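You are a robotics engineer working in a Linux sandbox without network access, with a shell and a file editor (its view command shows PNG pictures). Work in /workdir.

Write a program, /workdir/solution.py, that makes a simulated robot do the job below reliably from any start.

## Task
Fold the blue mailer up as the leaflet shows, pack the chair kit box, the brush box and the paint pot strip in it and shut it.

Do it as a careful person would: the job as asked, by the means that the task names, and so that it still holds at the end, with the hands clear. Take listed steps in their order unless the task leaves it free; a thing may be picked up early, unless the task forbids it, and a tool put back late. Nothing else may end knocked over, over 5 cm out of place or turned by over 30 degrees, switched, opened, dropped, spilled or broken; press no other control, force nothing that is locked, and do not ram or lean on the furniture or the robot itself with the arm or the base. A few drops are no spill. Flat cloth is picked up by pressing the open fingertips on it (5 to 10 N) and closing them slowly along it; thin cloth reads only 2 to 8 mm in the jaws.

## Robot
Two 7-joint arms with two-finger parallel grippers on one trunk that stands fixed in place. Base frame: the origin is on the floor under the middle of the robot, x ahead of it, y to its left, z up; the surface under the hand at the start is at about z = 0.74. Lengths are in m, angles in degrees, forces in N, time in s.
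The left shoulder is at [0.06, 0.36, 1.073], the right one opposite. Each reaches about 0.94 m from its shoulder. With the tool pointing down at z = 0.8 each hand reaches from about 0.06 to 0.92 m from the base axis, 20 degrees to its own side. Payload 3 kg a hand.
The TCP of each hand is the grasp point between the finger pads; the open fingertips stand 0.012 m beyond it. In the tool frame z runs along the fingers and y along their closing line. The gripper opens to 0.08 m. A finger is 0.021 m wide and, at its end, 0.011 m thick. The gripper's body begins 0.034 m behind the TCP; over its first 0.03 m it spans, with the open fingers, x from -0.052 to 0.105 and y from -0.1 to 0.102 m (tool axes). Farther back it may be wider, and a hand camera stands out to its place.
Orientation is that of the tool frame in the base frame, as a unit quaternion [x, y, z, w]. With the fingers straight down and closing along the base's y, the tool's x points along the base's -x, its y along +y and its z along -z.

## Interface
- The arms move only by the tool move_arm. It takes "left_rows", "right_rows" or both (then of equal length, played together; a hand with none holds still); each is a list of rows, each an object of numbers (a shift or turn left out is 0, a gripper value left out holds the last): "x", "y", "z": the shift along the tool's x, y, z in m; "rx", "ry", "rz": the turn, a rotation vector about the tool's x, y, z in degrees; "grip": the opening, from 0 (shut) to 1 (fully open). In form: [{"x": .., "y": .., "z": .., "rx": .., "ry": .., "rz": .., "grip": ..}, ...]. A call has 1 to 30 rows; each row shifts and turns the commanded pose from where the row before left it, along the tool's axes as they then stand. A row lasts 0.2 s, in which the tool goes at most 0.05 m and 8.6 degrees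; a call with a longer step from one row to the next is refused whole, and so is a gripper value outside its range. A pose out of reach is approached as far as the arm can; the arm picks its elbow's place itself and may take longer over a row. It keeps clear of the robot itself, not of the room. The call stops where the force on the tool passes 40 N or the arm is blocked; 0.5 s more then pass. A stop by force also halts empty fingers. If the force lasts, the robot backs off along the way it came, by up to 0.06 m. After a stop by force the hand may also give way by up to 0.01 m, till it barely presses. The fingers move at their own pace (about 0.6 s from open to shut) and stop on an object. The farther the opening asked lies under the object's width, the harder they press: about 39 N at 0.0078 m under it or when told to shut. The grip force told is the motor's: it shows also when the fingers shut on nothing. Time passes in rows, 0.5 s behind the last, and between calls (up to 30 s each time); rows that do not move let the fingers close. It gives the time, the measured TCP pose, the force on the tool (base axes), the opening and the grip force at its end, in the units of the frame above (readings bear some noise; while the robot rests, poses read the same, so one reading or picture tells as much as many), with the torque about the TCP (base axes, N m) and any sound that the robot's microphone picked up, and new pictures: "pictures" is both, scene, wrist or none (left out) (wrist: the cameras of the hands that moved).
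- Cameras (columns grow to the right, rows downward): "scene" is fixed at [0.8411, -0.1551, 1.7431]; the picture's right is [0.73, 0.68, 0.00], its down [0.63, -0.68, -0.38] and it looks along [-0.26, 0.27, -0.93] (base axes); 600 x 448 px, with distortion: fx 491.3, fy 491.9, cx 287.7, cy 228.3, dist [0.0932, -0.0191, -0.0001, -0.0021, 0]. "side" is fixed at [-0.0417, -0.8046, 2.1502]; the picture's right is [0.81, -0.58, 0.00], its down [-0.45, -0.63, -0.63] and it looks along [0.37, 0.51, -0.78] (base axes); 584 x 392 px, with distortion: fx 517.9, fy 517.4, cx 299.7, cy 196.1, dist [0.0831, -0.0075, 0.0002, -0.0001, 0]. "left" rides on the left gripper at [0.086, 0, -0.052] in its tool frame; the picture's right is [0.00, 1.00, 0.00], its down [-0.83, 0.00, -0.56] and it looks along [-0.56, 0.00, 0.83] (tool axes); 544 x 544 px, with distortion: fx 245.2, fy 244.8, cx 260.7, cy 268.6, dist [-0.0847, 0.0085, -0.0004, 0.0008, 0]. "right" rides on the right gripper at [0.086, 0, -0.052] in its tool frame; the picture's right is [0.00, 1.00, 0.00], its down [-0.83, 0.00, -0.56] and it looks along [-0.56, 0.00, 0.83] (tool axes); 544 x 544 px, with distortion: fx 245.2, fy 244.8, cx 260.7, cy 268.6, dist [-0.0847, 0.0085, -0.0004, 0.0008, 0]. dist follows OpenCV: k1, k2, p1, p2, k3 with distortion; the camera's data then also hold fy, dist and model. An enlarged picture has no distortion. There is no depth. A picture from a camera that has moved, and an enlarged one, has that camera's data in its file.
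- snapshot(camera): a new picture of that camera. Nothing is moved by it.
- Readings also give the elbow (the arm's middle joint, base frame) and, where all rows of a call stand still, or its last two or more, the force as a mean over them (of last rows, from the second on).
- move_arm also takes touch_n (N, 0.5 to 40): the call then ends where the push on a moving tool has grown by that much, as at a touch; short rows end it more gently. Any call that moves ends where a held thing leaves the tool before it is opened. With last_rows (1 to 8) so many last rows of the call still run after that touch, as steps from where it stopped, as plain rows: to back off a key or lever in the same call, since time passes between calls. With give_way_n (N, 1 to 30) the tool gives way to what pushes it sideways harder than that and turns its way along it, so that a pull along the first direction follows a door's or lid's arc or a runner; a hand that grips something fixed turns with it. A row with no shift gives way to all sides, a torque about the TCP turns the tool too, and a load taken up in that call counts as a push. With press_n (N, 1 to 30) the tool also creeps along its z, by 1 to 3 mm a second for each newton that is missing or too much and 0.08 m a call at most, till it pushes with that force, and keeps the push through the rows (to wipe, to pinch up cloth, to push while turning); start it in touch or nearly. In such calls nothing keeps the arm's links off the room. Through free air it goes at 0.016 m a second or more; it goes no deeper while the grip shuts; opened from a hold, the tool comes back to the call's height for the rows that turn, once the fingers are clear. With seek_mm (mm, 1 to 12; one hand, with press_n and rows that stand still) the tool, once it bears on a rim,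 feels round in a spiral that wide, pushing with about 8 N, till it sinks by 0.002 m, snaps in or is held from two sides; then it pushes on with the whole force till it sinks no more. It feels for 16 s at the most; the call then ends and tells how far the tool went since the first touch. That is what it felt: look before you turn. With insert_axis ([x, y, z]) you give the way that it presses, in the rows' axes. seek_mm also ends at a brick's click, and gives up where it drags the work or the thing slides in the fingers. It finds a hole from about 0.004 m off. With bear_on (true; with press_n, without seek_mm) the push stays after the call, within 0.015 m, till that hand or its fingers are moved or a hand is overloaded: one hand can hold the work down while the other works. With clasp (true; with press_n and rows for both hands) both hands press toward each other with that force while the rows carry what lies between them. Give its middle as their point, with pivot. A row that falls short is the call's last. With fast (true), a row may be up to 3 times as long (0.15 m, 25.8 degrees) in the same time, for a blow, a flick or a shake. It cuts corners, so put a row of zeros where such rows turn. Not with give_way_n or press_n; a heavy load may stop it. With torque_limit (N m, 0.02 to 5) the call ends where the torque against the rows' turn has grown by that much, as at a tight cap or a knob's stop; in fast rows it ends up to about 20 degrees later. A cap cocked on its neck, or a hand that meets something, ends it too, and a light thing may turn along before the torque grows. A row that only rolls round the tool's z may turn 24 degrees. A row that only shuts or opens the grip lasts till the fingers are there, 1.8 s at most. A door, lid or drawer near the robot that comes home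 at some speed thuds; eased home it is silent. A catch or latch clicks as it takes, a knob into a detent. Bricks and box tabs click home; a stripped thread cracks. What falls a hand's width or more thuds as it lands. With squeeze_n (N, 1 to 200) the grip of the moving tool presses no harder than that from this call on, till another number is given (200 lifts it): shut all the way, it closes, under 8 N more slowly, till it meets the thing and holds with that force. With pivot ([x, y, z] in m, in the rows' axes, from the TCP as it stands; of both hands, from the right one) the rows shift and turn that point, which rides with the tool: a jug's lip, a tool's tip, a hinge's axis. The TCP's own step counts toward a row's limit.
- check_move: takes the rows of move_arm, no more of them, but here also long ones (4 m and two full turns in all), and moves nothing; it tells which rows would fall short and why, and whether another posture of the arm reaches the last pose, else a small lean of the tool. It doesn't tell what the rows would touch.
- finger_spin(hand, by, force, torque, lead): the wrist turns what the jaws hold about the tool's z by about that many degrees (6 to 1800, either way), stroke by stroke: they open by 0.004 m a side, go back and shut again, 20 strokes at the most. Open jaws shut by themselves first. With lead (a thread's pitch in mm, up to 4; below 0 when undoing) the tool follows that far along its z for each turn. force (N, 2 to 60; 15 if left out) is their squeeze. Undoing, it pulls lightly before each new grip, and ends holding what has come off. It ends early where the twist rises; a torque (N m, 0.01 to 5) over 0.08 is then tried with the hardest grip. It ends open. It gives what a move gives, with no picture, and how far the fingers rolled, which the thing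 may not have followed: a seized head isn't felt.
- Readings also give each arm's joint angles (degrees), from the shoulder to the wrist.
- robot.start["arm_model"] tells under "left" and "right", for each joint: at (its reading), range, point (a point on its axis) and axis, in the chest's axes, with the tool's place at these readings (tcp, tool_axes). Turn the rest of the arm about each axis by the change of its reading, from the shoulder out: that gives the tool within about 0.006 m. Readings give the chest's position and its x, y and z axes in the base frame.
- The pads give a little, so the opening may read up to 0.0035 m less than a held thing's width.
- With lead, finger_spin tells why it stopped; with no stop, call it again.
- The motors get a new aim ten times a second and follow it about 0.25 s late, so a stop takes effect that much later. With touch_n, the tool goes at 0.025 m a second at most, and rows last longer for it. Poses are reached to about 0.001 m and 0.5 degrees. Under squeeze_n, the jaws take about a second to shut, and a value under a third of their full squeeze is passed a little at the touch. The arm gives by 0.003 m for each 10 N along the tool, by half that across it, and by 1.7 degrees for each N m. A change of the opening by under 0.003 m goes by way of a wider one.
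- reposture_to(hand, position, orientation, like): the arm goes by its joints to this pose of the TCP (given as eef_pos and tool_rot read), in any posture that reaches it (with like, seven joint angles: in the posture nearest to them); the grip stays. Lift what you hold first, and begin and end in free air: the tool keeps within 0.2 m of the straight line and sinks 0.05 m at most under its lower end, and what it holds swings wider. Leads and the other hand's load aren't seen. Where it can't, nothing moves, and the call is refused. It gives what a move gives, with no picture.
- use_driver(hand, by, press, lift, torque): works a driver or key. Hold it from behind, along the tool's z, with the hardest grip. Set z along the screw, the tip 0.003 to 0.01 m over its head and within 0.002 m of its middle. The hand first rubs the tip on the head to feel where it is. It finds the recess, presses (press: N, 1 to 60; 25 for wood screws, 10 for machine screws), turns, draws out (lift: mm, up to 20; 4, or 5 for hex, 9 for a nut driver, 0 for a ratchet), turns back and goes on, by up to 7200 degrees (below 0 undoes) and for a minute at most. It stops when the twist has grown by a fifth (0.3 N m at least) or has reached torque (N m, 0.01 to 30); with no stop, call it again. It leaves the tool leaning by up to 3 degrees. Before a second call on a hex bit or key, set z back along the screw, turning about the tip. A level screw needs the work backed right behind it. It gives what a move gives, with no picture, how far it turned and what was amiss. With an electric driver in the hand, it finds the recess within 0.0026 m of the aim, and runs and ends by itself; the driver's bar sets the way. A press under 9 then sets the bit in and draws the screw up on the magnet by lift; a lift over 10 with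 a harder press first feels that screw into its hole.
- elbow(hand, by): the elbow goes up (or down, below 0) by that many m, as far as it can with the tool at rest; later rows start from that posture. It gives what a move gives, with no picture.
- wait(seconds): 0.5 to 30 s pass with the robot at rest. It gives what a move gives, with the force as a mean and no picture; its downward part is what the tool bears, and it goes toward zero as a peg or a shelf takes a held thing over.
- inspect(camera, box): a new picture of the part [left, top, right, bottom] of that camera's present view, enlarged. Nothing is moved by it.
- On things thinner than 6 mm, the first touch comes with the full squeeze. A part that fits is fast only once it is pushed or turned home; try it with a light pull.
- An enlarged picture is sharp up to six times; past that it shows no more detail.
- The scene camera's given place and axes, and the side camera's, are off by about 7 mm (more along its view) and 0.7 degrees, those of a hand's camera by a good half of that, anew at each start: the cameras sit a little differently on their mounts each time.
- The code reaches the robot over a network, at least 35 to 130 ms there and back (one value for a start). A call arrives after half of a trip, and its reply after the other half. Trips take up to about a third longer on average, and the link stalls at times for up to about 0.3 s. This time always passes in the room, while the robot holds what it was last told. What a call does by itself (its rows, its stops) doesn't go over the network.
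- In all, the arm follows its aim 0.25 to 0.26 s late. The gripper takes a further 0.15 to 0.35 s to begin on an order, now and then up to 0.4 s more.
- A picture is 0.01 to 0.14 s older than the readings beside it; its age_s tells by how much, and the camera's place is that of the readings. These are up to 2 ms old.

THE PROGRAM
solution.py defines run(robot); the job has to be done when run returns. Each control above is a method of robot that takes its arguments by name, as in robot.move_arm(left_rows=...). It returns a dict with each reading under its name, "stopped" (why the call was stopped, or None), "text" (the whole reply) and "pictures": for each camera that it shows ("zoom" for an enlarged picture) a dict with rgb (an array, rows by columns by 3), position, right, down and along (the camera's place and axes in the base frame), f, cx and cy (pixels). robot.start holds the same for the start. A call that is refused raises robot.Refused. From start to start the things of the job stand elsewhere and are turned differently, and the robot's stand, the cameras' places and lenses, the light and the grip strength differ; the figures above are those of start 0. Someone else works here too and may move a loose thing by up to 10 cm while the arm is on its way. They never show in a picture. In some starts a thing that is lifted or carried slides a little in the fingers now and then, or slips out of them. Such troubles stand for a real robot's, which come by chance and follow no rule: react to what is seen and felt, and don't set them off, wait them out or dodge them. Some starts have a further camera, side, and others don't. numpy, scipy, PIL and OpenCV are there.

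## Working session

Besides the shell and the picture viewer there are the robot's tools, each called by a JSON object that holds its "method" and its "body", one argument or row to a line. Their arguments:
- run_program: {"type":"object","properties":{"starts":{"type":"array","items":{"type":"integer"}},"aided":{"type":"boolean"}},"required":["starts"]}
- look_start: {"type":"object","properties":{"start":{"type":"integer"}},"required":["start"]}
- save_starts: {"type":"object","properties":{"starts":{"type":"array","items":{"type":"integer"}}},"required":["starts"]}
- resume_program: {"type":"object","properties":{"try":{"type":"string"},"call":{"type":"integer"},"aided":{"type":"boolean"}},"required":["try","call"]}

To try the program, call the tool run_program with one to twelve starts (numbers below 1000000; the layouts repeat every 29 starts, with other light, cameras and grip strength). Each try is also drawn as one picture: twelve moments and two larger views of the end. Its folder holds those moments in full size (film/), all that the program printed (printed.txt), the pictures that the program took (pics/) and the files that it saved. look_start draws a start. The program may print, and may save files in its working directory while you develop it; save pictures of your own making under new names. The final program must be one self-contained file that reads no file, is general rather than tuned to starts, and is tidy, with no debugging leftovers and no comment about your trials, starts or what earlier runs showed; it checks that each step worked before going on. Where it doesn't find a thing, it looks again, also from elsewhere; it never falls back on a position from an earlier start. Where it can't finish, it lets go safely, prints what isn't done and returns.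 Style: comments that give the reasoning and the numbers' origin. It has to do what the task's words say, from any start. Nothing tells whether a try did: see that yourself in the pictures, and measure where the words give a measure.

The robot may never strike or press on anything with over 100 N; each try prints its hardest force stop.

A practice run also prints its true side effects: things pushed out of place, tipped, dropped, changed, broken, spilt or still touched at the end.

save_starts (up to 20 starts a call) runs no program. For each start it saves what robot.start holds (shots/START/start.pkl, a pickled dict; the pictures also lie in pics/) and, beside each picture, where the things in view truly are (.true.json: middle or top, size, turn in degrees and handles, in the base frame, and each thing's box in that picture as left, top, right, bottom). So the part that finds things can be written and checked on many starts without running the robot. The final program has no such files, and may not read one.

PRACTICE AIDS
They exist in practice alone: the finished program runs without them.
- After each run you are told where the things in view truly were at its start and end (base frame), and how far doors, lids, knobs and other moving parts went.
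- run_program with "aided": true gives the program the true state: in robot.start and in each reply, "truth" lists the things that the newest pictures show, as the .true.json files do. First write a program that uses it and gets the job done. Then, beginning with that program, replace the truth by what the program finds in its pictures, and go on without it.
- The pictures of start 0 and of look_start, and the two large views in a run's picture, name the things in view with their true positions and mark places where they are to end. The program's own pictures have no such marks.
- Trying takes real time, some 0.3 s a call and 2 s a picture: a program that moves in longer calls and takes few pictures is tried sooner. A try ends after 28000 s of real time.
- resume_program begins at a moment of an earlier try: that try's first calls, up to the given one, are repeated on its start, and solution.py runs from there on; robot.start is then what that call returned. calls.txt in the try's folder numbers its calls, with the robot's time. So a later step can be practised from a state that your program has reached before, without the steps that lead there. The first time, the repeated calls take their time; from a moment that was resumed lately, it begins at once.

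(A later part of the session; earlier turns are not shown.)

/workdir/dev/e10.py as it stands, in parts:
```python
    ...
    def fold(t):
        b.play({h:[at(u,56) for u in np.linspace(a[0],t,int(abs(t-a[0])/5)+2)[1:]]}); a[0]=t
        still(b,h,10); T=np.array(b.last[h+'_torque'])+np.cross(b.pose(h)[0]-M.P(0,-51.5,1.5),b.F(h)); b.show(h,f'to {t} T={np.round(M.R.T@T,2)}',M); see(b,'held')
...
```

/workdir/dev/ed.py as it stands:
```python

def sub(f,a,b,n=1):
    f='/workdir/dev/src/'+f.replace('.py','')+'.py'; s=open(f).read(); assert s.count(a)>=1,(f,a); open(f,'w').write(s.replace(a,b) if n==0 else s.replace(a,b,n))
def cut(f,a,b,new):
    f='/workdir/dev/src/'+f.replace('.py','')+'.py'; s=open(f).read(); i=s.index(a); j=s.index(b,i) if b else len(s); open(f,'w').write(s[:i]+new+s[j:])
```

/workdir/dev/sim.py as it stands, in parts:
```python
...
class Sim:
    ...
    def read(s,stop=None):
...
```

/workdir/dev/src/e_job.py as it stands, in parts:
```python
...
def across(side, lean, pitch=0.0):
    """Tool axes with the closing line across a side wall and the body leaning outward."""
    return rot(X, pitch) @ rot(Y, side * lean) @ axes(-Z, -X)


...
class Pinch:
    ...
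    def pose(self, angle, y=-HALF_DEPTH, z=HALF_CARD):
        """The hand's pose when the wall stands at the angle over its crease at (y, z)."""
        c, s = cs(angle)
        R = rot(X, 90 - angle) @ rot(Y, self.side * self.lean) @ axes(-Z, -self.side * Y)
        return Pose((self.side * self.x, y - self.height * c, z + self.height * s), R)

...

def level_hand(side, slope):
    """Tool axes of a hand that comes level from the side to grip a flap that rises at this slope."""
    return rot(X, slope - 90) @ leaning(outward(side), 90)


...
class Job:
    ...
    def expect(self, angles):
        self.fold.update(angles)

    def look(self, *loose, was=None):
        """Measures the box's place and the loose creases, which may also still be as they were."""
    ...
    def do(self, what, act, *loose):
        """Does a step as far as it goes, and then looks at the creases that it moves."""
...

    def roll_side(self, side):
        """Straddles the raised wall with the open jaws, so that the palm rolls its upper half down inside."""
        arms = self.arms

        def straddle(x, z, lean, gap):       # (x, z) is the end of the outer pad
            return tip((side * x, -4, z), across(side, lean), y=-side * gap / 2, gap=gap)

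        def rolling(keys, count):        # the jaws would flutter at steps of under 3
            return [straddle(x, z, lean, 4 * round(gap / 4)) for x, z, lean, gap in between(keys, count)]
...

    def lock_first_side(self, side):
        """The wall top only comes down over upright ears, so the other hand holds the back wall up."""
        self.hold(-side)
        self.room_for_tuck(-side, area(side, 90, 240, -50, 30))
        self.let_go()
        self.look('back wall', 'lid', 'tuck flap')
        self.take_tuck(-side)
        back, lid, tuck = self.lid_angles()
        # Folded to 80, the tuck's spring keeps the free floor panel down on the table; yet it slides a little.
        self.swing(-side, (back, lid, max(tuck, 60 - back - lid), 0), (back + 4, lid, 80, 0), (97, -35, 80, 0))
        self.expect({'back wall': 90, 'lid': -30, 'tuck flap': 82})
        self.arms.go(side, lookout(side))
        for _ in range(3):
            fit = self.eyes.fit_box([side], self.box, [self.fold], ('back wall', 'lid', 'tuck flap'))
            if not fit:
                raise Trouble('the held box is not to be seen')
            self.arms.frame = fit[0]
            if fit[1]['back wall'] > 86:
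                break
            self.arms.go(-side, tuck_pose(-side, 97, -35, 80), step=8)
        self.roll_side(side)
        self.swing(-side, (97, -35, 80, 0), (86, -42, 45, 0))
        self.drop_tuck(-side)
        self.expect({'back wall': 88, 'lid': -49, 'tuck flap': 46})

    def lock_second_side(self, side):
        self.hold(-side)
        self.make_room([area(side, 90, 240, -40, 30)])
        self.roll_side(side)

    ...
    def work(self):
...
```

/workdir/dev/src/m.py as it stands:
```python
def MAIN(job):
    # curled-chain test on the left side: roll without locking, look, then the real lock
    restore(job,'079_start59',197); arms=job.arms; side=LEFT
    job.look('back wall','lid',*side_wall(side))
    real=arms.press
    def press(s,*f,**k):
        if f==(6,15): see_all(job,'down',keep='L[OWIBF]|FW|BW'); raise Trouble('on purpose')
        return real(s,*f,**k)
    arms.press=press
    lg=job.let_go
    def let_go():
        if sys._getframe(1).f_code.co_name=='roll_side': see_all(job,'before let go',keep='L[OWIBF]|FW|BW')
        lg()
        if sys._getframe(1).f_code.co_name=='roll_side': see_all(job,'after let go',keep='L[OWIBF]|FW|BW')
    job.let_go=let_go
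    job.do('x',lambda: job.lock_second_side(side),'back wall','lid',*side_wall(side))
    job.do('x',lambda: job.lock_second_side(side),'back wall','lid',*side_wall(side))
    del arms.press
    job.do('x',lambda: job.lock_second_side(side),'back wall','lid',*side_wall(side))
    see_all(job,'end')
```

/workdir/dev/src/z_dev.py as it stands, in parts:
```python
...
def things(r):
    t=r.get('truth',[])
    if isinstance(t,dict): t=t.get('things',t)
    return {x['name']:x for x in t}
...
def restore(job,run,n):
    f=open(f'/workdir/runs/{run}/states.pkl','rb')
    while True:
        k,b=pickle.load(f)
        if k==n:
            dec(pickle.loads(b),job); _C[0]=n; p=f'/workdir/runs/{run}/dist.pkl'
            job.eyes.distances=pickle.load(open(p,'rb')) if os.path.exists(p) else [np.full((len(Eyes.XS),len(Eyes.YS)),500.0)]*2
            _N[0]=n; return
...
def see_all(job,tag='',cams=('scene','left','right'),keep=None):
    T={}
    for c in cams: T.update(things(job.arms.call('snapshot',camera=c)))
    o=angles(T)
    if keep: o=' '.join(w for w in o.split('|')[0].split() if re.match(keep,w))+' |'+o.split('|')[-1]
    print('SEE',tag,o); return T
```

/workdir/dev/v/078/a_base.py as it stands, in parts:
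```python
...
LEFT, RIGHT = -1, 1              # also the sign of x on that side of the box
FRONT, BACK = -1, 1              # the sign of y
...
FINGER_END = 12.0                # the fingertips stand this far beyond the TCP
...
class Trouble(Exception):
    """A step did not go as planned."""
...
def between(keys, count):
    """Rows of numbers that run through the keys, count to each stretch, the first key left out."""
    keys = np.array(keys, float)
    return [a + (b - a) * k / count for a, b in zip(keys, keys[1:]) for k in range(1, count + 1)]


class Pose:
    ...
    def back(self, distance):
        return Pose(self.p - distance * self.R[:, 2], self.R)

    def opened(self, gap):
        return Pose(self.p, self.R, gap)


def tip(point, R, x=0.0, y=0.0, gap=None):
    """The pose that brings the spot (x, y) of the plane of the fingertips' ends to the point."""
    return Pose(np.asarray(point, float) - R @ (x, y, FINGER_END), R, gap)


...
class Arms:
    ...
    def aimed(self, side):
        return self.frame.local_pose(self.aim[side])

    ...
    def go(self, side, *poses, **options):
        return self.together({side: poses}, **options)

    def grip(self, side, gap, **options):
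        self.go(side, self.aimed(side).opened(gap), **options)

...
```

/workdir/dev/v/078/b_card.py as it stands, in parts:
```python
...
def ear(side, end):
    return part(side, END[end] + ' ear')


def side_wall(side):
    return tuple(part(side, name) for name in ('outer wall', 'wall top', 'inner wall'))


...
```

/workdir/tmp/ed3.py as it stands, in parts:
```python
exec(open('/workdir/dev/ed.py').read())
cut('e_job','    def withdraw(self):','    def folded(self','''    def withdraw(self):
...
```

View /workdir/runs/084_start59/film.png

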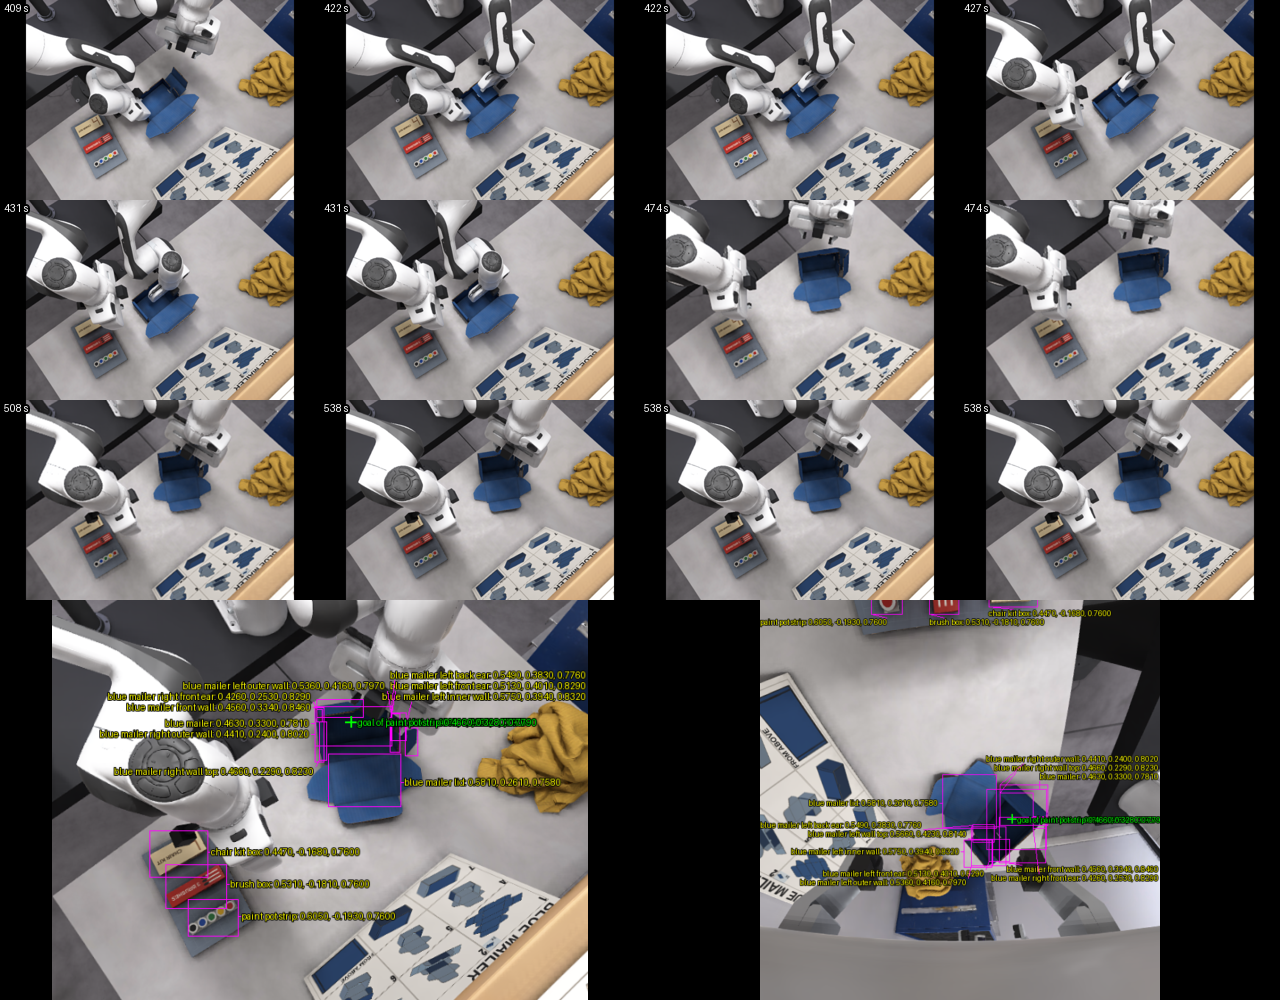

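```bash
cd /workdir; python3 - <<'P'
exec(open('/workdir/dev/ed.py').read())
cut('e_job',"    def roll_side(self, side):","    def lock_first_side(",'''    def roll_in(self, side):
        """Straddles the raised wall with the open jaws, and rolls its upper half down inside."""
        def rolling(keys, count):        # the jaws would flutter at steps of under 3
            return [straddle(side, x, z, lean, 4 * round(gap / 4)) for x, z, lean, gap in between(keys, count)]

        # The inner finger sticks to the card, so it first swings on an arc about the wall's foot.  The outer
        # one keeps low: it lifts a wall whose upper half is already curled out of the inner one's way.
        arc = [(237, 40, 40, 80), (204, 44, 40, 80), (172, 47, 45, 80), (142, 47, 45, 80), (118, 43, 45, 80),
               (90, 52, 45, 56), (90, 36, 40, 56)]
        down = [arc[-1], (90, 38, 27, 44), (90, 37, 15, 36), (90.5, 35, 4, 36), (91, 29, 0, 32)]
        self.arms.go(side, straddle(side, 245, 130, 40, 80), straddle(side, *arc[0]), *rolling(arc[:5], 4))
        self.arms.go(side, *rolling(arc[4:], 6))
        self.let_go()        # with the upper half past level the jaws hold the box, and the wrists would meet
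        self.arms.go(side, *rolling(down, 4))

    def press_home(self, side):
        """Eased off by 4, the jaws bring the tab over its slot; loosely shut, they let the palm push it home."""
        arms = self.arms
        arms.press(side, 6, 15)
        z = arms.pose(side).p[2] - FINGER_END + 4
        shut = straddle(side, 90.2, z, 0, 9.6).opened(0)
        for gap in (27, 21, 15, 10):
            arms.go(side, *[straddle(side, 90.2, z, 0, gap)] * 3)
        arms.go(side, shut, shut, shut)
        arms.go(side, shut, shut, shut, squeeze_n=5)
        arms.press(side, 6, 15, 28)
        arms.grip(side, 28, squeeze_n=200)
        arms.press(side, 6, 28)      # without the jaws' friction the wall top comes down level

    def roll_side(self, side):
        arms = self.arms
        arms.heard = ''
        try:
            self.roll_in(side)
            self.press_home(side)
        finally:     # a wall that has not locked springs against the jaws, and the box would come up with them
            arms.go(side, *[arms.aimed(side).back(6).opened(80)] * 4, squeeze_n=200)
        arms.go(side, straddle(side, 130, 110, 0, 80), straddle(side, 155, 170, 0, 80))
        self.expect({name: 90 for name in (*side_wall(side), ear(side, FRONT), ear(side, BACK))})
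        self.expect({'back wall': max(self.fold['back wall'], 84)})

''')
sub('e_job','''def level_hand(side, slope):''','''def straddle(side, x, z, lean, gap):
    """Open jaws across a side wall, the end of the outer pad at (x, z)."""
    return tip((side * x, -4, z), across(side, lean), y=-side * gap / 2, gap=gap)


def level_hand(side, slope):''')
P
sed -i "s/=='roll_side'/=='roll_in'/g" dev/src/m.py; dev/build vision m.py | head
```

```text
(no output)
```

{"method": "resume_program", "body": {
  "try": "079_start59",
  "call": 197,
  "aided": true
}}

```text
start 59: the program ran to its end; ended at 538 s after 88 calls; force stops 1, the hardest at 41 N; side effects: none; picture: runs/085_start59/film.png
truly, at the start (base frame, m): blue mailer middle [0.521, 0.128, 0.741], turned -21.0 degrees; chair kit box middle [0.447, -0.168, 0.76], turned -99.0 degrees; blue mailer inside top [0.522, 0.131, 0.743], turned -21.0 degrees; brush box middle [0.531, -0.181, 0.76], turned -99.0 degrees; paint pot strip middle [0.605, -0.193, 0.76], turned -99.0 degrees; packing board middle [0.531, -0.181, 0.746], turned -99.0 degrees; blue mailer left back ear middle [0.45, 0.244, 0.741], turned to 0.0 degrees (shut 90.0, open 0.0); blue mailer back wall middle [0.551, 0.207, 0.741], turned to -0.0 degrees (shut 90.0, open 0.0); blue mailer left outer wall middle [0.407, 0.171, 0.741], turned to -0.0 degrees (shut 90.0, open 0.0); blue mailer left lid wing middle [0.486, 0.321, 0.741], turned to 0.0 degrees (shut 90.0, open 0.0); blue mailer left wall top middle [0.372, 0.185, 0.741], turned to -0.0 degrees (shut 90.0, open 0.0); blue mailer lid middle [0.581, 0.285, 0.741], turned to -0.0 degrees (shut 90.0, open 0.0); blue mailer left inner wall middle [0.339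, 0.198, 0.741], turned to -0.0 degrees (shut 90.0, open 0.0); blue mailer left front ear middle [0.39, 0.088, 0.741], turned to -0.0 degrees (shut 90.0, open 0.0); blue mailer front wall middle [0.49, 0.049, 0.741], turned to 0.0 degrees (shut 90.0, open 0.0); blue mailer right back ear middle [0.651, 0.167, 0.741], turned to 0.0 degrees (shut 90.0, open 0.0)
truly, at the end (base frame, m): blue mailer middle [0.545, 0.11, 0.741], turned -89.0 degrees; chair kit box middle [0.447, -0.168, 0.76], turned -99.0 degrees; blue mailer inside top [0.549, 0.11, 0.743], turned -89.0 degrees; brush box middle [0.531, -0.181, 0.76], turned -99.0 degrees; paint pot strip middle [0.605, -0.193, 0.76], turned -99.0 degrees; blue mailer left inner wall middle [0.543, 0.219, 0.823], turned to 58.3 degrees (shut 90.0, open 0.0); blue mailer right lid wing middle [0.64, 0.009, 0.839], turned to 0.9 degrees (shut 90.0, open 0.0); blue mailer right wall top middle [0.546, 0.024, 0.809], turned to 81.6 degrees (shut 90.0, open 0.0); blue mailer left lid wing middle [0.638, 0.212, 0.838], turned to -1.2 degrees (shut 90.0, open 0.0); blue mailer left wall top middle [0.543, 0.242, 0.797], turned to 25.8 degrees (shut 90.0, open 0.0); blue mailer tuck flap middle [0.682, 0.111, 0.898], turned to 46.7 degrees (shut 90.0, open 0.0); blue mailer lid middle [0.64, 0.111, 0.839], turned to -49.8 degrees (shut 90.0, open 0.0); blue mailer right front ear middle [0.513, 0.024, 0.776], turned to 89.4 degrees (shut 90.0, open 0.0); blue mailer right inner wall middle [0.546, 0.028, 0.777], turned to 97.7 degrees (shut 90.0, open 0.0); blue mailer right outer wall middle [0.546, 0.021, 0.775], turned to 89.6 degrees (shut 90.0, open 0.0); blue mailer left front ear middle [0.511, 0.196, 0.776], turned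 to 84.9 degrees (shut 90.0, open 0.0)
truly, parts that move: blue mailer left back ear turns from 90 (shut) to 0 (open) degrees: 0 at the start, 0 to 92.2 on the way, 83.7 at the end; blue mailer back wall turns from 90 (shut) to 0 (open) degrees: -0 at the start, -0 to 87 on the way, 87 at the end; blue mailer left outer wall turns from 90 (shut) to 0 (open) degrees: -0 at the start, -0 to 90.4 on the way, 50.4 at the end; blue mailer left lid wing turns from 90 (shut) to 0 (open) degrees: 0 at the start, -1.3 to 0 on the way, -1.2 at the end; blue mailer left wall top turns from 90 (shut) to 0 (open) degrees: -0 at the start, -0 to 88.2 on the way, 25.8 at the end; blue mailer lid turns from 90 (shut) to 0 (open) degrees: -0 at the start, -52 to -0 on the way, -49.8 at the end; blue mailer left inner wall turns from 90 (shut) to 0 (open) degrees: -0 at the start, -0 to 90.6 on the way, 58.3 at the end; blue mailer left front ear turns from 90 (shut) to 0 (open) degrees: -0 at the start, -0 to 90 on the way, 84.9 at the end
```

```bash
cd /workdir; cut -c1-200 runs/085_start59/log.txt
```

```text
#198 look L[-139.9,-21.5,297.4] F[0,0,0] g80.0 q[-44,-23,50,141,41,52,-83]
#199 look L[-140.1,-21.5,297.3] F[0,0,0] g80.0 q[-2,-15,10,143,24,45,-71]
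LOOK 198 fit_box: BW=82 FW=90 LBE=78 LFE=86 LOW=46 L=-52 RBE=89 RIW=97 ROW=90 RWT=83 | 545 131 -90.0
FIT 1s 544 131 -89.5 err [-1.2 -0.3  0.5] FW=88(90) BW=82(82) L=-52(-52) TF=50 LOW=46(46) LWT=26 LIW=17
#201 roll_in L[-98.6,-2.9,80.7] F[0,0,0] g80.0 q[-3,23,8,133,70,45,-56]
#202 roll_in L[-76.1,-4.5,63.8] F[-2,0,1] g56.3 q[1,24,10,133,70,38,-53]
SEE before let go BW=82 FW=90 LBE=90 LFE=90 LIW=14 LOW=90 LWT=74 | 545 131 -90.0
#206 let_go R[58.0,-58.9,56.3] F[2,1,3] g3.0 q[34,35,16,119,78,8,-123]
#207 let_go R[57.9,-59.2,56.3] F[0,0,-1] g31.8 q[34,35,16,119,78,8,-123]
#208 let_go R[140.5,-19.4,294.2] F[-1,0,1] g31.8 q[44,2,-8,126,13,38,-37]
SEE after let go BW=82 FW=83 LBE=89 LFE=89 LIW=14 LOW=90 LWT=75 | 543 130 -90.0
#212 roll_in L[-74.3,-4.0,41.2] F[0,0,3] g32.0 q[37,27,-16,134,21,21,3]
SEE down BW=82 FW=83 LBE=89 LFE=89 LIW=64 LOW=89 LWT=88 | 544 130 -90.0
#216 roll_side L[-74.0,-4.0,47.7] F[0,0,1] g80.0 q[37,26,-17,135,20,22,4]
  !! SAID Trying to x: on purpose.
#217 withdraw L[-73.9,-4.0,47.7] F[-1,0,0] g80.0 q[37,26,-17,135,20,22,4]
#218 withdraw L[-74.3,-3.9,198.0] F[-1,0,0] g80.0 q[43,4,-25,136,3,41,16]
#219 withdraw R[140.1,-19.6,294.0] F[1,0,0] g31.8 q[44,2,-8,126,13,38,-37]
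#220 do L[-239.2,-20.0,232.3] F[0,-1,0] g80.0 q[30,-5,-38,140,28,51,-27] R[239.5,-21.2,229.5] F[1,0,0] g31.8 q[37,2,-13,135,39,39,-7]
#221 look L[-141.1,-23.1,296.3] F[-1,-1,1] g80.0 q[40,-18,-32,144,6,41,-58] R[140.6,-21.8,295.4] F[0,0,0] g80.0 q[42,2,-6,127,13,37,-37]
#222 look L[-140.8,-23.2,295.6] F[0,-1,0] g80.0 q[40,-18,-32,144,6,41,-58]
LOOK 199 fit_box: LBE=80 LFE=85 LIW=30 LWT=49 RFE=89 RIW=97 ROW=90 RWT=83 TF=47 | 544 134 -90.0
FIT 4s 543 134 -89.8 err [-0.9  0.4  0.2] FW=84 BW=82 L=-51 TF=51(47) LOW=49 LWT=48(49) LIW=33(30)
#225 hold R[77.6,-56.8,92.9] F[0,0,1] g47.9 q[36,27,11,124,69,14,-112]
#226 hold R[58.4,-54.8,58.2] F[1,-1,1] g47.9 q[37,34,11,118,72,12,-116]
#227 hold R[58.8,-54.4,57.8] F[0,0,0] g2.7 q[37,34,11,118,72,12,-116]
#228 hold R[58.5,-51.4,58.9] F[0,0,2] g2.7 q[37,34,9,118,68,18,-110]
#229 bear_down R[58.4,-51.3,58.2] F[0,-1,6] g2.7 q[37,34,9,118,67,18,-110]
#230 bear_down R[58.0,-50.9,58.0] F[0,-3,11] g2.7 q[37,34,9,118,67,17,-110]
#231 roll_in L[-96.5,-1.7,79.4] F[0,0,-1] g80.0 q[35,27,-31,132,80,59,-59]
#232 roll_in L[-77.6,-3.2,64.4] F[-1,0,0] g53.3 q[40,28,-32,132,81,54,-57]
SEE before let go BW=82 FW=90 LBE=88 LFE=89 LIW=35 LOW=84 LWT=59 | 544 133 -90.0
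#236 let_go R[59.9,-59.2,57.7] F[-1,0,0] g2.7 q[34,34,16,119,79,8,-124]
#237 let_go R[60.0,-59.3,57.6] F[0,0,0] g31.8 q[34,34,16,119,79,8,-124]
#238 let_go R[138.3,-19.5,294.3] F[0,0,0] g31.8 q[46,2,-9,126,13,38,-36]
SEE after let go BW=82 FW=83 LBE=87 LFE=87 LIW=37 LOW=78 LWT=64 | 542 128 -90.0
#242 roll_in L[-75.3,-3.4,41.8] F[0,0,2] g32.2 q[61,34,-39,132,47,29,-16]
SEE down BW=84 FW=84 LBE=89 LFE=89 LIW=91 LOW=88 LWT=62 | 542 134 -90.0
#246 roll_side L[-74.5,-3.5,46.7] F[1,0,0] g79.9 q[61,32,-38,132,45,28,-14]
  !! SAID Trying to x: on purpose.
#247 withdraw L[-74.5,-3.5,46.7] F[1,-1,0] g79.9 q[61,32,-38,132,45,28,-14]
#248 withdraw L[-74.7,-3.3,200.8] F[1,0,1] g79.9 q[43,4,-25,136,2,41,16]
#249 withdraw R[137.9,-19.4,294.4] F[0,0,0] g31.8 q[46,2,-9,126,13,38,-36]
#250 do L[-238.5,-19.7,229.8] F[0,0,0] g79.9 q[30,-4,-38,140,29,51,-28] R[240.5,-22.2,229.1] F[-1,0,0] g31.8 q[39,2,-14,136,39,38,-5]
#251 look L[-141.0,-22.2,295.0] F[0,0,0] g79.9 q[39,-18,-31,144,6,42,-59] R[141.6,-23.7,295.5] F[0,0,0] g79.7 q[43,1,-7,127,13,37,-36]
#252 look L[-141.0,-22.1,295.0] F[0,-1,-1] g79.9 q[39,-18,-31,144,6,42,-59]
LOOK 200 fit_box: LFE=85 LIW=56 LWT=40 RBE=89 RFE=89 RIW=97 ROW=90 RWT=82 TF=47 | 543 126 -89.0
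FIT 4s 542 127 -89.4 err [-0.5  0.7 -0.4] FW=88 BW=83 L=-51 TF=51(47) LOW=52 LWT=59(40) LIW=35(56)
#255 hold R[79.6,-53.7,94.1] F[0,1,0] g47.6 q[37,26,8,124,68,18,-112]
#256 hold R[58.2,-53.9,58.5] F[-1,0,0] g47.6 q[37,33,10,119,71,16,-114]
#257 hold R[58.4,-54.0,58.7] F[0,1,0] g2.6 q[37,33,10,119,71,15,-115]
#258 hold R[58.0,-51.6,58.7] F[0,0,1] g2.6 q[37,33,9,119,69,18,-112]
#259 bear_down R[58.1,-51.4,58.6] F[1,1,5] g2.6 q[37,33,9,119,68,18,-112]
#260 bear_down R[58.1,-51.2,58.6] F[1,-2,11] g2.6 q[37,33,9,119,68,18,-112]
#261 roll_in L[-97.5,-4.3,81.6] F[0,0,0] g79.9 q[37,26,-32,133,82,59,-59]
#262 roll_in L[-76.1,-3.2,64.1] F[0,0,0] g56.7 q[40,28,-30,132,82,53,-56]
SEE before let go BW=82 FW=90 LBE=89 LFE=89 LIW=55 LOW=88 LWT=40 | 544 126 -90.0
#266 let_go R[60.1,-59.4,58.0] F[2,0,2] g2.6 q[35,34,14,120,79,9,-124]
#267 let_go R[59.1,-59.2,56.9] F[1,-1,0] g31.8 q[35,34,14,120,78,10,-124]
#268 let_go R[137.5,-22.0,296.0] F[-1,0,-1] g31.8 q[44,1,-8,127,13,37,-37]
SEE after let go BW=82 FW=84 LBE=84 LFE=85 LIW=64 LOW=66 LWT=47 | 543 111 -88.0
#272 roll_in L[-67.9,-0.5,68.1] F[-1,-1,0] g61.9 q[56,27,-36,133,61,34,-30]
  !! stopped in row 11 (left hand): the force on the tool passed its limit at 41 N (the readings are from after the stop); the commanded pose is now the measured one
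#273 roll_side L[-69.5,-0.5,73.8] F[-1,0,1] g79.7 q[56,26,-36,133,60,34,-29]
  !! SAID Trying to x: stopped in row 11 (left hand): the force on the tool passed its limit at 41 N (the readings are from after the stop); the commanded pose is now the measured one.
#274 withdraw L[-69.5,-0.5,73.8] F[0,0,1] g79.7 q[56,26,-36,133,60,34,-29]
#275 withdraw L[-88.3,1.2,201.1] F[1,-1,0] g79.7 q[64,4,-50,137,28,40,-7]
#276 withdraw R[137.6,-21.9,296.3] F[0,0,0] g31.8 q[44,1,-8,127,13,37,-37]
#277 do L[-240.2,-21.3,229.6] F[-1,-1,0] g79.7 q[56,-10,-63,141,22,48,-22] R[240.4,-20.2,230.0] F[1,1,1] g31.8 q[37,2,-13,136,39,39,-6]
#278 look L[-140.2,-21.6,294.0] F[0,0,0] g79.7 q[58,-23,-49,144,-6,41,-49] R[140.6,-21.9,295.4] F[0,-1,-1] g80.0 q[42,1,-6,127,13,37,-37]
#279 look L[-140.3,-22.0,294.3] F[0,0,1] g79.7 q[21,-16,-12,144,16,42,-65]
LOOK 201 fit_box: LFE=85 LIW=58 LWT=26 L=-50 RFE=89 RIW=98 ROW=90 RWT=82 TF=47 | 545 110 -89.0
FIT 5s 544 111 -89.4 err [-1.1  0.7 -0.4] FW=87 BW=86 L=-50(-50) TF=51(47) LOW=49 LWT=41(26) LIW=44(58)
SEE end LFE=85 LIW=58 LWT=26 L=-50 RFE=89 RIW=98 ROW=90 RWT=82 TF=47 | 545 110 -89.0
END LFE=85 LIW=58 LWT=26 L=-50 RFE=89 RIW=98 ROW=90 RWT=82 TF=47 | 545 110 -89.0
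```

```bash
cd /workdir; python3 - <<'P'
exec(open('/workdir/dev/ed.py').read())
sub('e_job',"""(90, 52, 45, 56), (90, 36, 40, 56)]
        down = [arc[-1], (90, 38, 27, 44), (90, 37, 15, 36), (90.5, 35, 4, 36), (91, 29, 0, 32)]""","""(90, 52, 45, 56), (90, 38, 40, 52), (90, 33, 40, 40)]
        down = [arc[-1], (90, 34, 27, 36), (90, 35, 15, 36), (90.5, 34, 4, 36), (91, 29, 0, 32)]""")
P
cat > dev/src/m.py <<'E'
def MAIN(job):
    restore(job,'079_start59',197); arms=job.arms; side=LEFT
    job.look('back wall','lid',*side_wall(side))
    real=arms.press; stop=[(6,15,28)]
    def press(s,*f,**k):
        if f in((6,15),(6,15,28),(6,28)): see_all(job,f'before {f}',keep='L[OWIBF]|FW|BW')
        if f==stop[0]: raise Trouble('on purpose')
        return real(s,*f,**k)
    arms.press=press
    lg=job.let_go
    def let_go():
        if sys._getframe(1).f_code.co_name=='roll_in': see_all(job,'before let go',keep='L[OWIBF]|FW|BW')
        lg()
        if sys._getframe(1).f_code.co_name=='roll_in': see_all(job,'after let go',keep='L[OWIBF]|FW|BW')
    job.let_go=let_go
    job.do('x',lambda: job.lock_second_side(side),'back wall','lid',*side_wall(side))
    stop[0]=None
    job.do('x',lambda: job.lock_second_side(side),'back wall','lid',*side_wall(side))
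    see_all(job,'end')
E
dev/build vision m.py | head
```

```text
(no output)
```

{"method": "resume_program", "body": {
  "try": "079_start59",
  "call": 197,
  "aided": true
}}

```text
start 59: the program ran to its end; ended at 527 s after 92 calls; force stops 0; side effects: none; picture: runs/086_start59/film.png
truly, at the start (base frame, m): blue mailer middle [0.521, 0.128, 0.741], turned -21.0 degrees; chair kit box middle [0.447, -0.168, 0.76], turned -99.0 degrees; blue mailer inside top [0.522, 0.131, 0.743], turned -21.0 degrees; brush box middle [0.531, -0.181, 0.76], turned -99.0 degrees; paint pot strip middle [0.605, -0.193, 0.76], turned -99.0 degrees; packing board middle [0.531, -0.181, 0.746], turned -99.0 degrees; blue mailer left back ear middle [0.45, 0.244, 0.741], turned to 0.0 degrees (shut 90.0, open 0.0); blue mailer back wall middle [0.551, 0.207, 0.741], turned to -0.0 degrees (shut 90.0, open 0.0); blue mailer left outer wall middle [0.407, 0.171, 0.741], turned to -0.0 degrees (shut 90.0, open 0.0); blue mailer left lid wing middle [0.486, 0.321, 0.741], turned to 0.0 degrees (shut 90.0, open 0.0); blue mailer left wall top middle [0.372, 0.185, 0.741], turned to -0.0 degrees (shut 90.0, open 0.0); blue mailer lid middle [0.581, 0.285, 0.741], turned to -0.0 degrees (shut 90.0, open 0.0); blue mailer left inner wall middle [0.339, 0.198, 0.741], turned to -0.0 degrees (shut 90.0, open 0.0); blue mailer left front ear middle [0.39, 0.088, 0.741], turned to -0.0 degrees (shut 90.0, open 0.0); blue mailer front wall middle [0.49, 0.049, 0.741], turned to 0.0 degrees (shut 90.0, open 0.0); blue mailer right back ear middle [0.651, 0.167, 0.741], turned to 0.0 degrees (shut 90.0, open 0.0)
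truly, at the end (base frame, m): blue mailer middle [0.546, 0.141, 0.741], turned -90.0 degrees; chair kit box middle [0.447, -0.168, 0.76], turned -99.0 degrees; blue mailer inside top [0.55, 0.141, 0.743], turned -90.0 degrees; brush box middle [0.531, -0.181, 0.76], turned -99.0 degrees; paint pot strip middle [0.605, -0.193, 0.76], turned -99.0 degrees; blue mailer right wall top middle [0.547, 0.056, 0.809], turned to 81.9 degrees (shut 90.0, open 0.0); blue mailer left wall top middle [0.546, 0.226, 0.809], turned to 86.4 degrees (shut 90.0, open 0.0); blue mailer right lid wing middle [0.648, 0.04, 0.835], turned to 0.8 degrees (shut 90.0, open 0.0); blue mailer left lid wing middle [0.647, 0.243, 0.835], turned to -1.2 degrees (shut 90.0, open 0.0); blue mailer tuck flap middle [0.695, 0.142, 0.892], turned to 46.7 degrees (shut 90.0, open 0.0); blue mailer right front ear middle [0.514, 0.056, 0.776], turned to 89.4 degrees (shut 90.0, open 0.0); blue mailer right inner wall middle [0.547, 0.059, 0.777], turned to 97.4 degrees (shut 90.0, open 0.0); blue mailer right outer wall middle [0.547, 0.052, 0.775], turned to 89.6 degrees (shut 90.0, open 0.0); blue mailer left front ear middle [0.513, 0.226, 0.776], turned to 89.4 degrees (shut 90.0, open 0.0); blue mailer left outer wall middle [0.546, 0.229, 0.775], turned to 89.6 degrees (shut 90.0, open 0.0); blue mailer left inner wall middle [0.546, 0.222, 0.776], turned to 93.0 degrees (shut 90.0, open 0.0)
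truly, parts that move: blue mailer left back ear turns from 90 (shut) to 0 (open) degrees: 0 at the start, 0 to 90.9 on the way, 89.4 at the end; blue mailer back wall turns from 90 (shut) to 0 (open) degrees: -0 at the start, -0 to 83.3 on the way, 82.9 at the end; blue mailer left outer wall turns from 90 (shut) to 0 (open) degrees: -0 at the start, -0 to 90.2 on the way, 89.6 at the end; blue mailer left lid wing turns from 90 (shut) to 0 (open) degrees: 0 at the start, -1.3 to 0 on the way, -1.2 at the end; blue mailer left wall top turns from 90 (shut) to 0 (open) degrees: -0 at the start, -0 to 89.6 on the way, 86.4 at the end; blue mailer lid turns from 90 (shut) to 0 (open) degrees: -0 at the start, -52 to -0 on the way, -49.7 at the end; blue mailer left inner wall turns from 90 (shut) to 0 (open) degrees: -0 at the start, -0 to 113.7 on the way, 93 at the end; blue mailer left front ear turns from 90 (shut) to 0 (open) degrees: -0 at the start, -0 to 90.6 on the way, 89.4 at the end
```

```bash
cd /workdir; grep -v -E "look|hold|bear_down|withdraw|let_go" runs/086_start59/log.txt | cut -c1-150 | sed 's/ q\[.*//'
```

```text
LOOK 198 fit_box: BW=82 FW=90 LBE=78 LFE=86 LOW=46 L=-52 RBE=89 RIW=97 ROW=90 RWT=83 | 545 131 -90.0
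FIT 1s 544 131 -89.5 err [-1.1 -0.3  0.5] FW=88(90) BW=82(82) L=-53(-52) TF=51 LOW=46(46) LWT=27 LIW=16
#201 roll_in L[-97.4,-2.7,80.5] F[0,0,0] g80.0
#202 roll_in L[-82.3,-4.1,58.0] F[0,0,2] g40.2
  !! stopped in row 18 (left hand): the held thing left the tool; the commanded pose is now the measured one
#203 roll_in L[-82.4,-3.6,55.1] F[-1,-2,3] g40.2
SEE before let go BW=83 FW=90 LBE=90 LFE=90 LIW=29 LOW=90 LWT=88 | 545 131 -90.0
SEE after let go BW=83 FW=83 LBE=90 LFE=90 LIW=29 LOW=90 LWT=89 | 545 131 -90.0
#213 roll_in L[-75.3,-3.8,40.0] F[0,-1,0] g30.5
SEE before (6, 15) BW=83 FW=83 LBE=89 LFE=89 LIW=64 LOW=90 LWT=89 | 546 131 -89.0
#217 press_home L[-75.1,-3.5,36.0] F[-1,0,3] g32.0
#218 press_home L[-74.6,-2.9,35.4] F[-2,-6,15] g32.3
#219 press_home L[-77.3,-5.2,37.9] F[0,-1,0] g26.7
#220 press_home L[-80.0,-3.6,40.3] F[0,-1,0] g21.1
  !! stopped in row 3 (left hand): the held thing left the tool; the commanded pose is now the measured one
#221 press_home L[-79.8,-3.8,39.3] F[-1,0,1] g21.1
#222 press_home L[-82.3,-4.3,40.7] F[1,0,1] g17.6
#223 press_home L[-85.5,-4.8,40.0] F[0,0,0] g9.2
  !! stopped in row 3 (left hand): the held thing left the tool; the commanded pose is now the measured one
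#224 press_home L[-85.0,-4.1,40.1] F[1,0,0] g10.2
#225 press_home L[-85.5,-3.3,39.3] F[0,0,2] g8.9
#226 press_home L[-84.5,-4.0,39.4] F[1,1,0] g9.1
SEE before (6, 15, 28) BW=83 FW=83 LBE=90 LFE=90 LIW=111 LOW=90 LWT=69 | 546 130 -89.0
#230 roll_side L[-85.7,-4.1,44.9] F[1,0,1] g79.7
  !! SAID Trying to x: on purpose.
#234 do L[-240.5,-19.2,230.6] F[0,0,0] g79.6
LOOK 199 fit_box: LBE=81 LFE=85 LIW=62 LWT=52 RFE=89 RIW=97 ROW=90 RWT=82 TF=47 | 545 140 -90.0
FIT 4s 544 141 -89.9 err [-1.2  1.1  0.1] FW=87 BW=82 L=-50 TF=51(47) LOW=52 LWT=63(52) LIW=48(62)
#245 roll_in L[-97.4,-4.6,79.8] F[0,0,0] g79.7
#246 roll_in L[-82.1,-3.1,55.7] F[-1,0,1] g37.9
SEE before let go BW=82 FW=90 LBE=88 LFE=89 LIW=66 LOW=84 LWT=55 | 545 139 -90.0
SEE after let go BW=82 FW=83 LBE=88 LFE=88 LIW=69 LOW=83 LWT=55 | 543 137 -90.0
#256 roll_in L[-74.7,-4.4,41.2] F[0,0,0] g31.8
SEE before (6, 15) BW=82 FW=83 LBE=89 LFE=89 LIW=84 LOW=88 LWT=69 | 545 140 -90.0
#260 press_home L[-74.7,-3.4,37.3] F[1,-2,4] g31.8
#261 press_home L[-74.7,-3.3,35.3] F[1,-2,16] g31.9
#262 press_home L[-77.4,-4.9,37.9] F[-1,0,0] g27.2
#263 press_home L[-79.9,-4.1,39.5] F[0,0,-1] g20.3
#264 press_home L[-82.5,-4.0,39.5] F[-1,0,0] g16.0
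#265 press_home L[-85.1,-4.0,38.8] F[-1,0,0] g10.9
#266 press_home L[-85.1,-3.8,38.6] F[0,1,0] g8.7
#267 press_home L[-85.1,-4.1,39.6] F[-1,0,0] g9.1
SEE before (6, 15, 28) BW=82 FW=83 LBE=90 LFE=90 LIW=114 LOW=90 LWT=66 | 545 141 -90.0
#271 press_home L[-85.3,-3.9,38.0] F[-1,-2,6] g9.2
#272 press_home L[-85.1,-3.6,35.6] F[-2,-2,14] g9.4
  !! heard: click
#273 press_home L[-84.8,-3.2,34.5] F[-2,-5,27] g9.4
#274 press_home L[-85.0,-3.2,36.4] F[0,0,2] g28.4
SEE before (6, 28) BW=83 FW=83 LBE=89 LFE=89 LIW=94 LOW=90 LWT=85 | 546 141 -90.0
#278 press_home L[-85.1,-3.3,35.4] F[0,-1,6] g28.4
#279 press_home L[-84.3,-2.9,34.6] F[-2,-8,29] g28.4
#280 roll_side L[-84.7,-2.5,35.2] F[-1,-4,16] g79.5
#281 roll_side L[-114.0,-5.2,178.2] F[0,0,0] g79.5
LOOK 200 fit_box: LFE=89 LIW=93 LOW=90 LWT=86 RFE=89 RIW=97 ROW=90 RWT=82 TF=47 | 546 141 -90.0
FIT 4s 546 141 -89.8 err [-0.2  0.4  0.2] FW=83 BW=83 L=-50 TF=51(47) LOW=90(90) LWT=95(86) LIW=90(93)
SEE end LFE=89 LIW=93 LOW=90 LWT=86 RFE=89 RIW=97 ROW=90 RWT=82 TF=47 | 546 141 -90.0
END LFE=89 LIW=93 LOW=90 LWT=86 RFE=89 RIW=97 ROW=90 RWT=82 TF=47 | 546 141 -90.0
```

```bash
cd /workdir; python3 - <<'P'
exec(open('/workdir/dev/ed.py').read())
sub('e_job',"arms.go(side, *[arms.aimed(side).back(6).opened(80)] * 4, squeeze_n=200)","arms.go(side, *[arms.pose(side).back(5).opened(80)] * 4, squeeze_n=200)")
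P
cat > dev/src/m.py <<'E'
def MAIN(job):
    c=things(job.arms.robot.start).get('blue mailer',{}).get('centre',[0,0]); arms=job.arms
    if any(abs(c[0]-x)+abs(c[1]-y)<0.004 for x,y in((0.711,0.182),(0.586,0.059))):
        go=arms.go; n=[0]
        def go2(side,*p,**k):
            if len(p)==32 and sys._getframe(1).f_code.co_name=='raise_walls' and not n[0]:
                n[0]=1; go(side,*p[:12],**k); raise Trouble('on purpose')
            return go(side,*p,**k)
        arms.go=go2
    job.work()
E
dev/build vision m.py | head; mkdir -p dev/v/087; cp dev/src/*.py dev/v/087/
```

```text
(no output)
```

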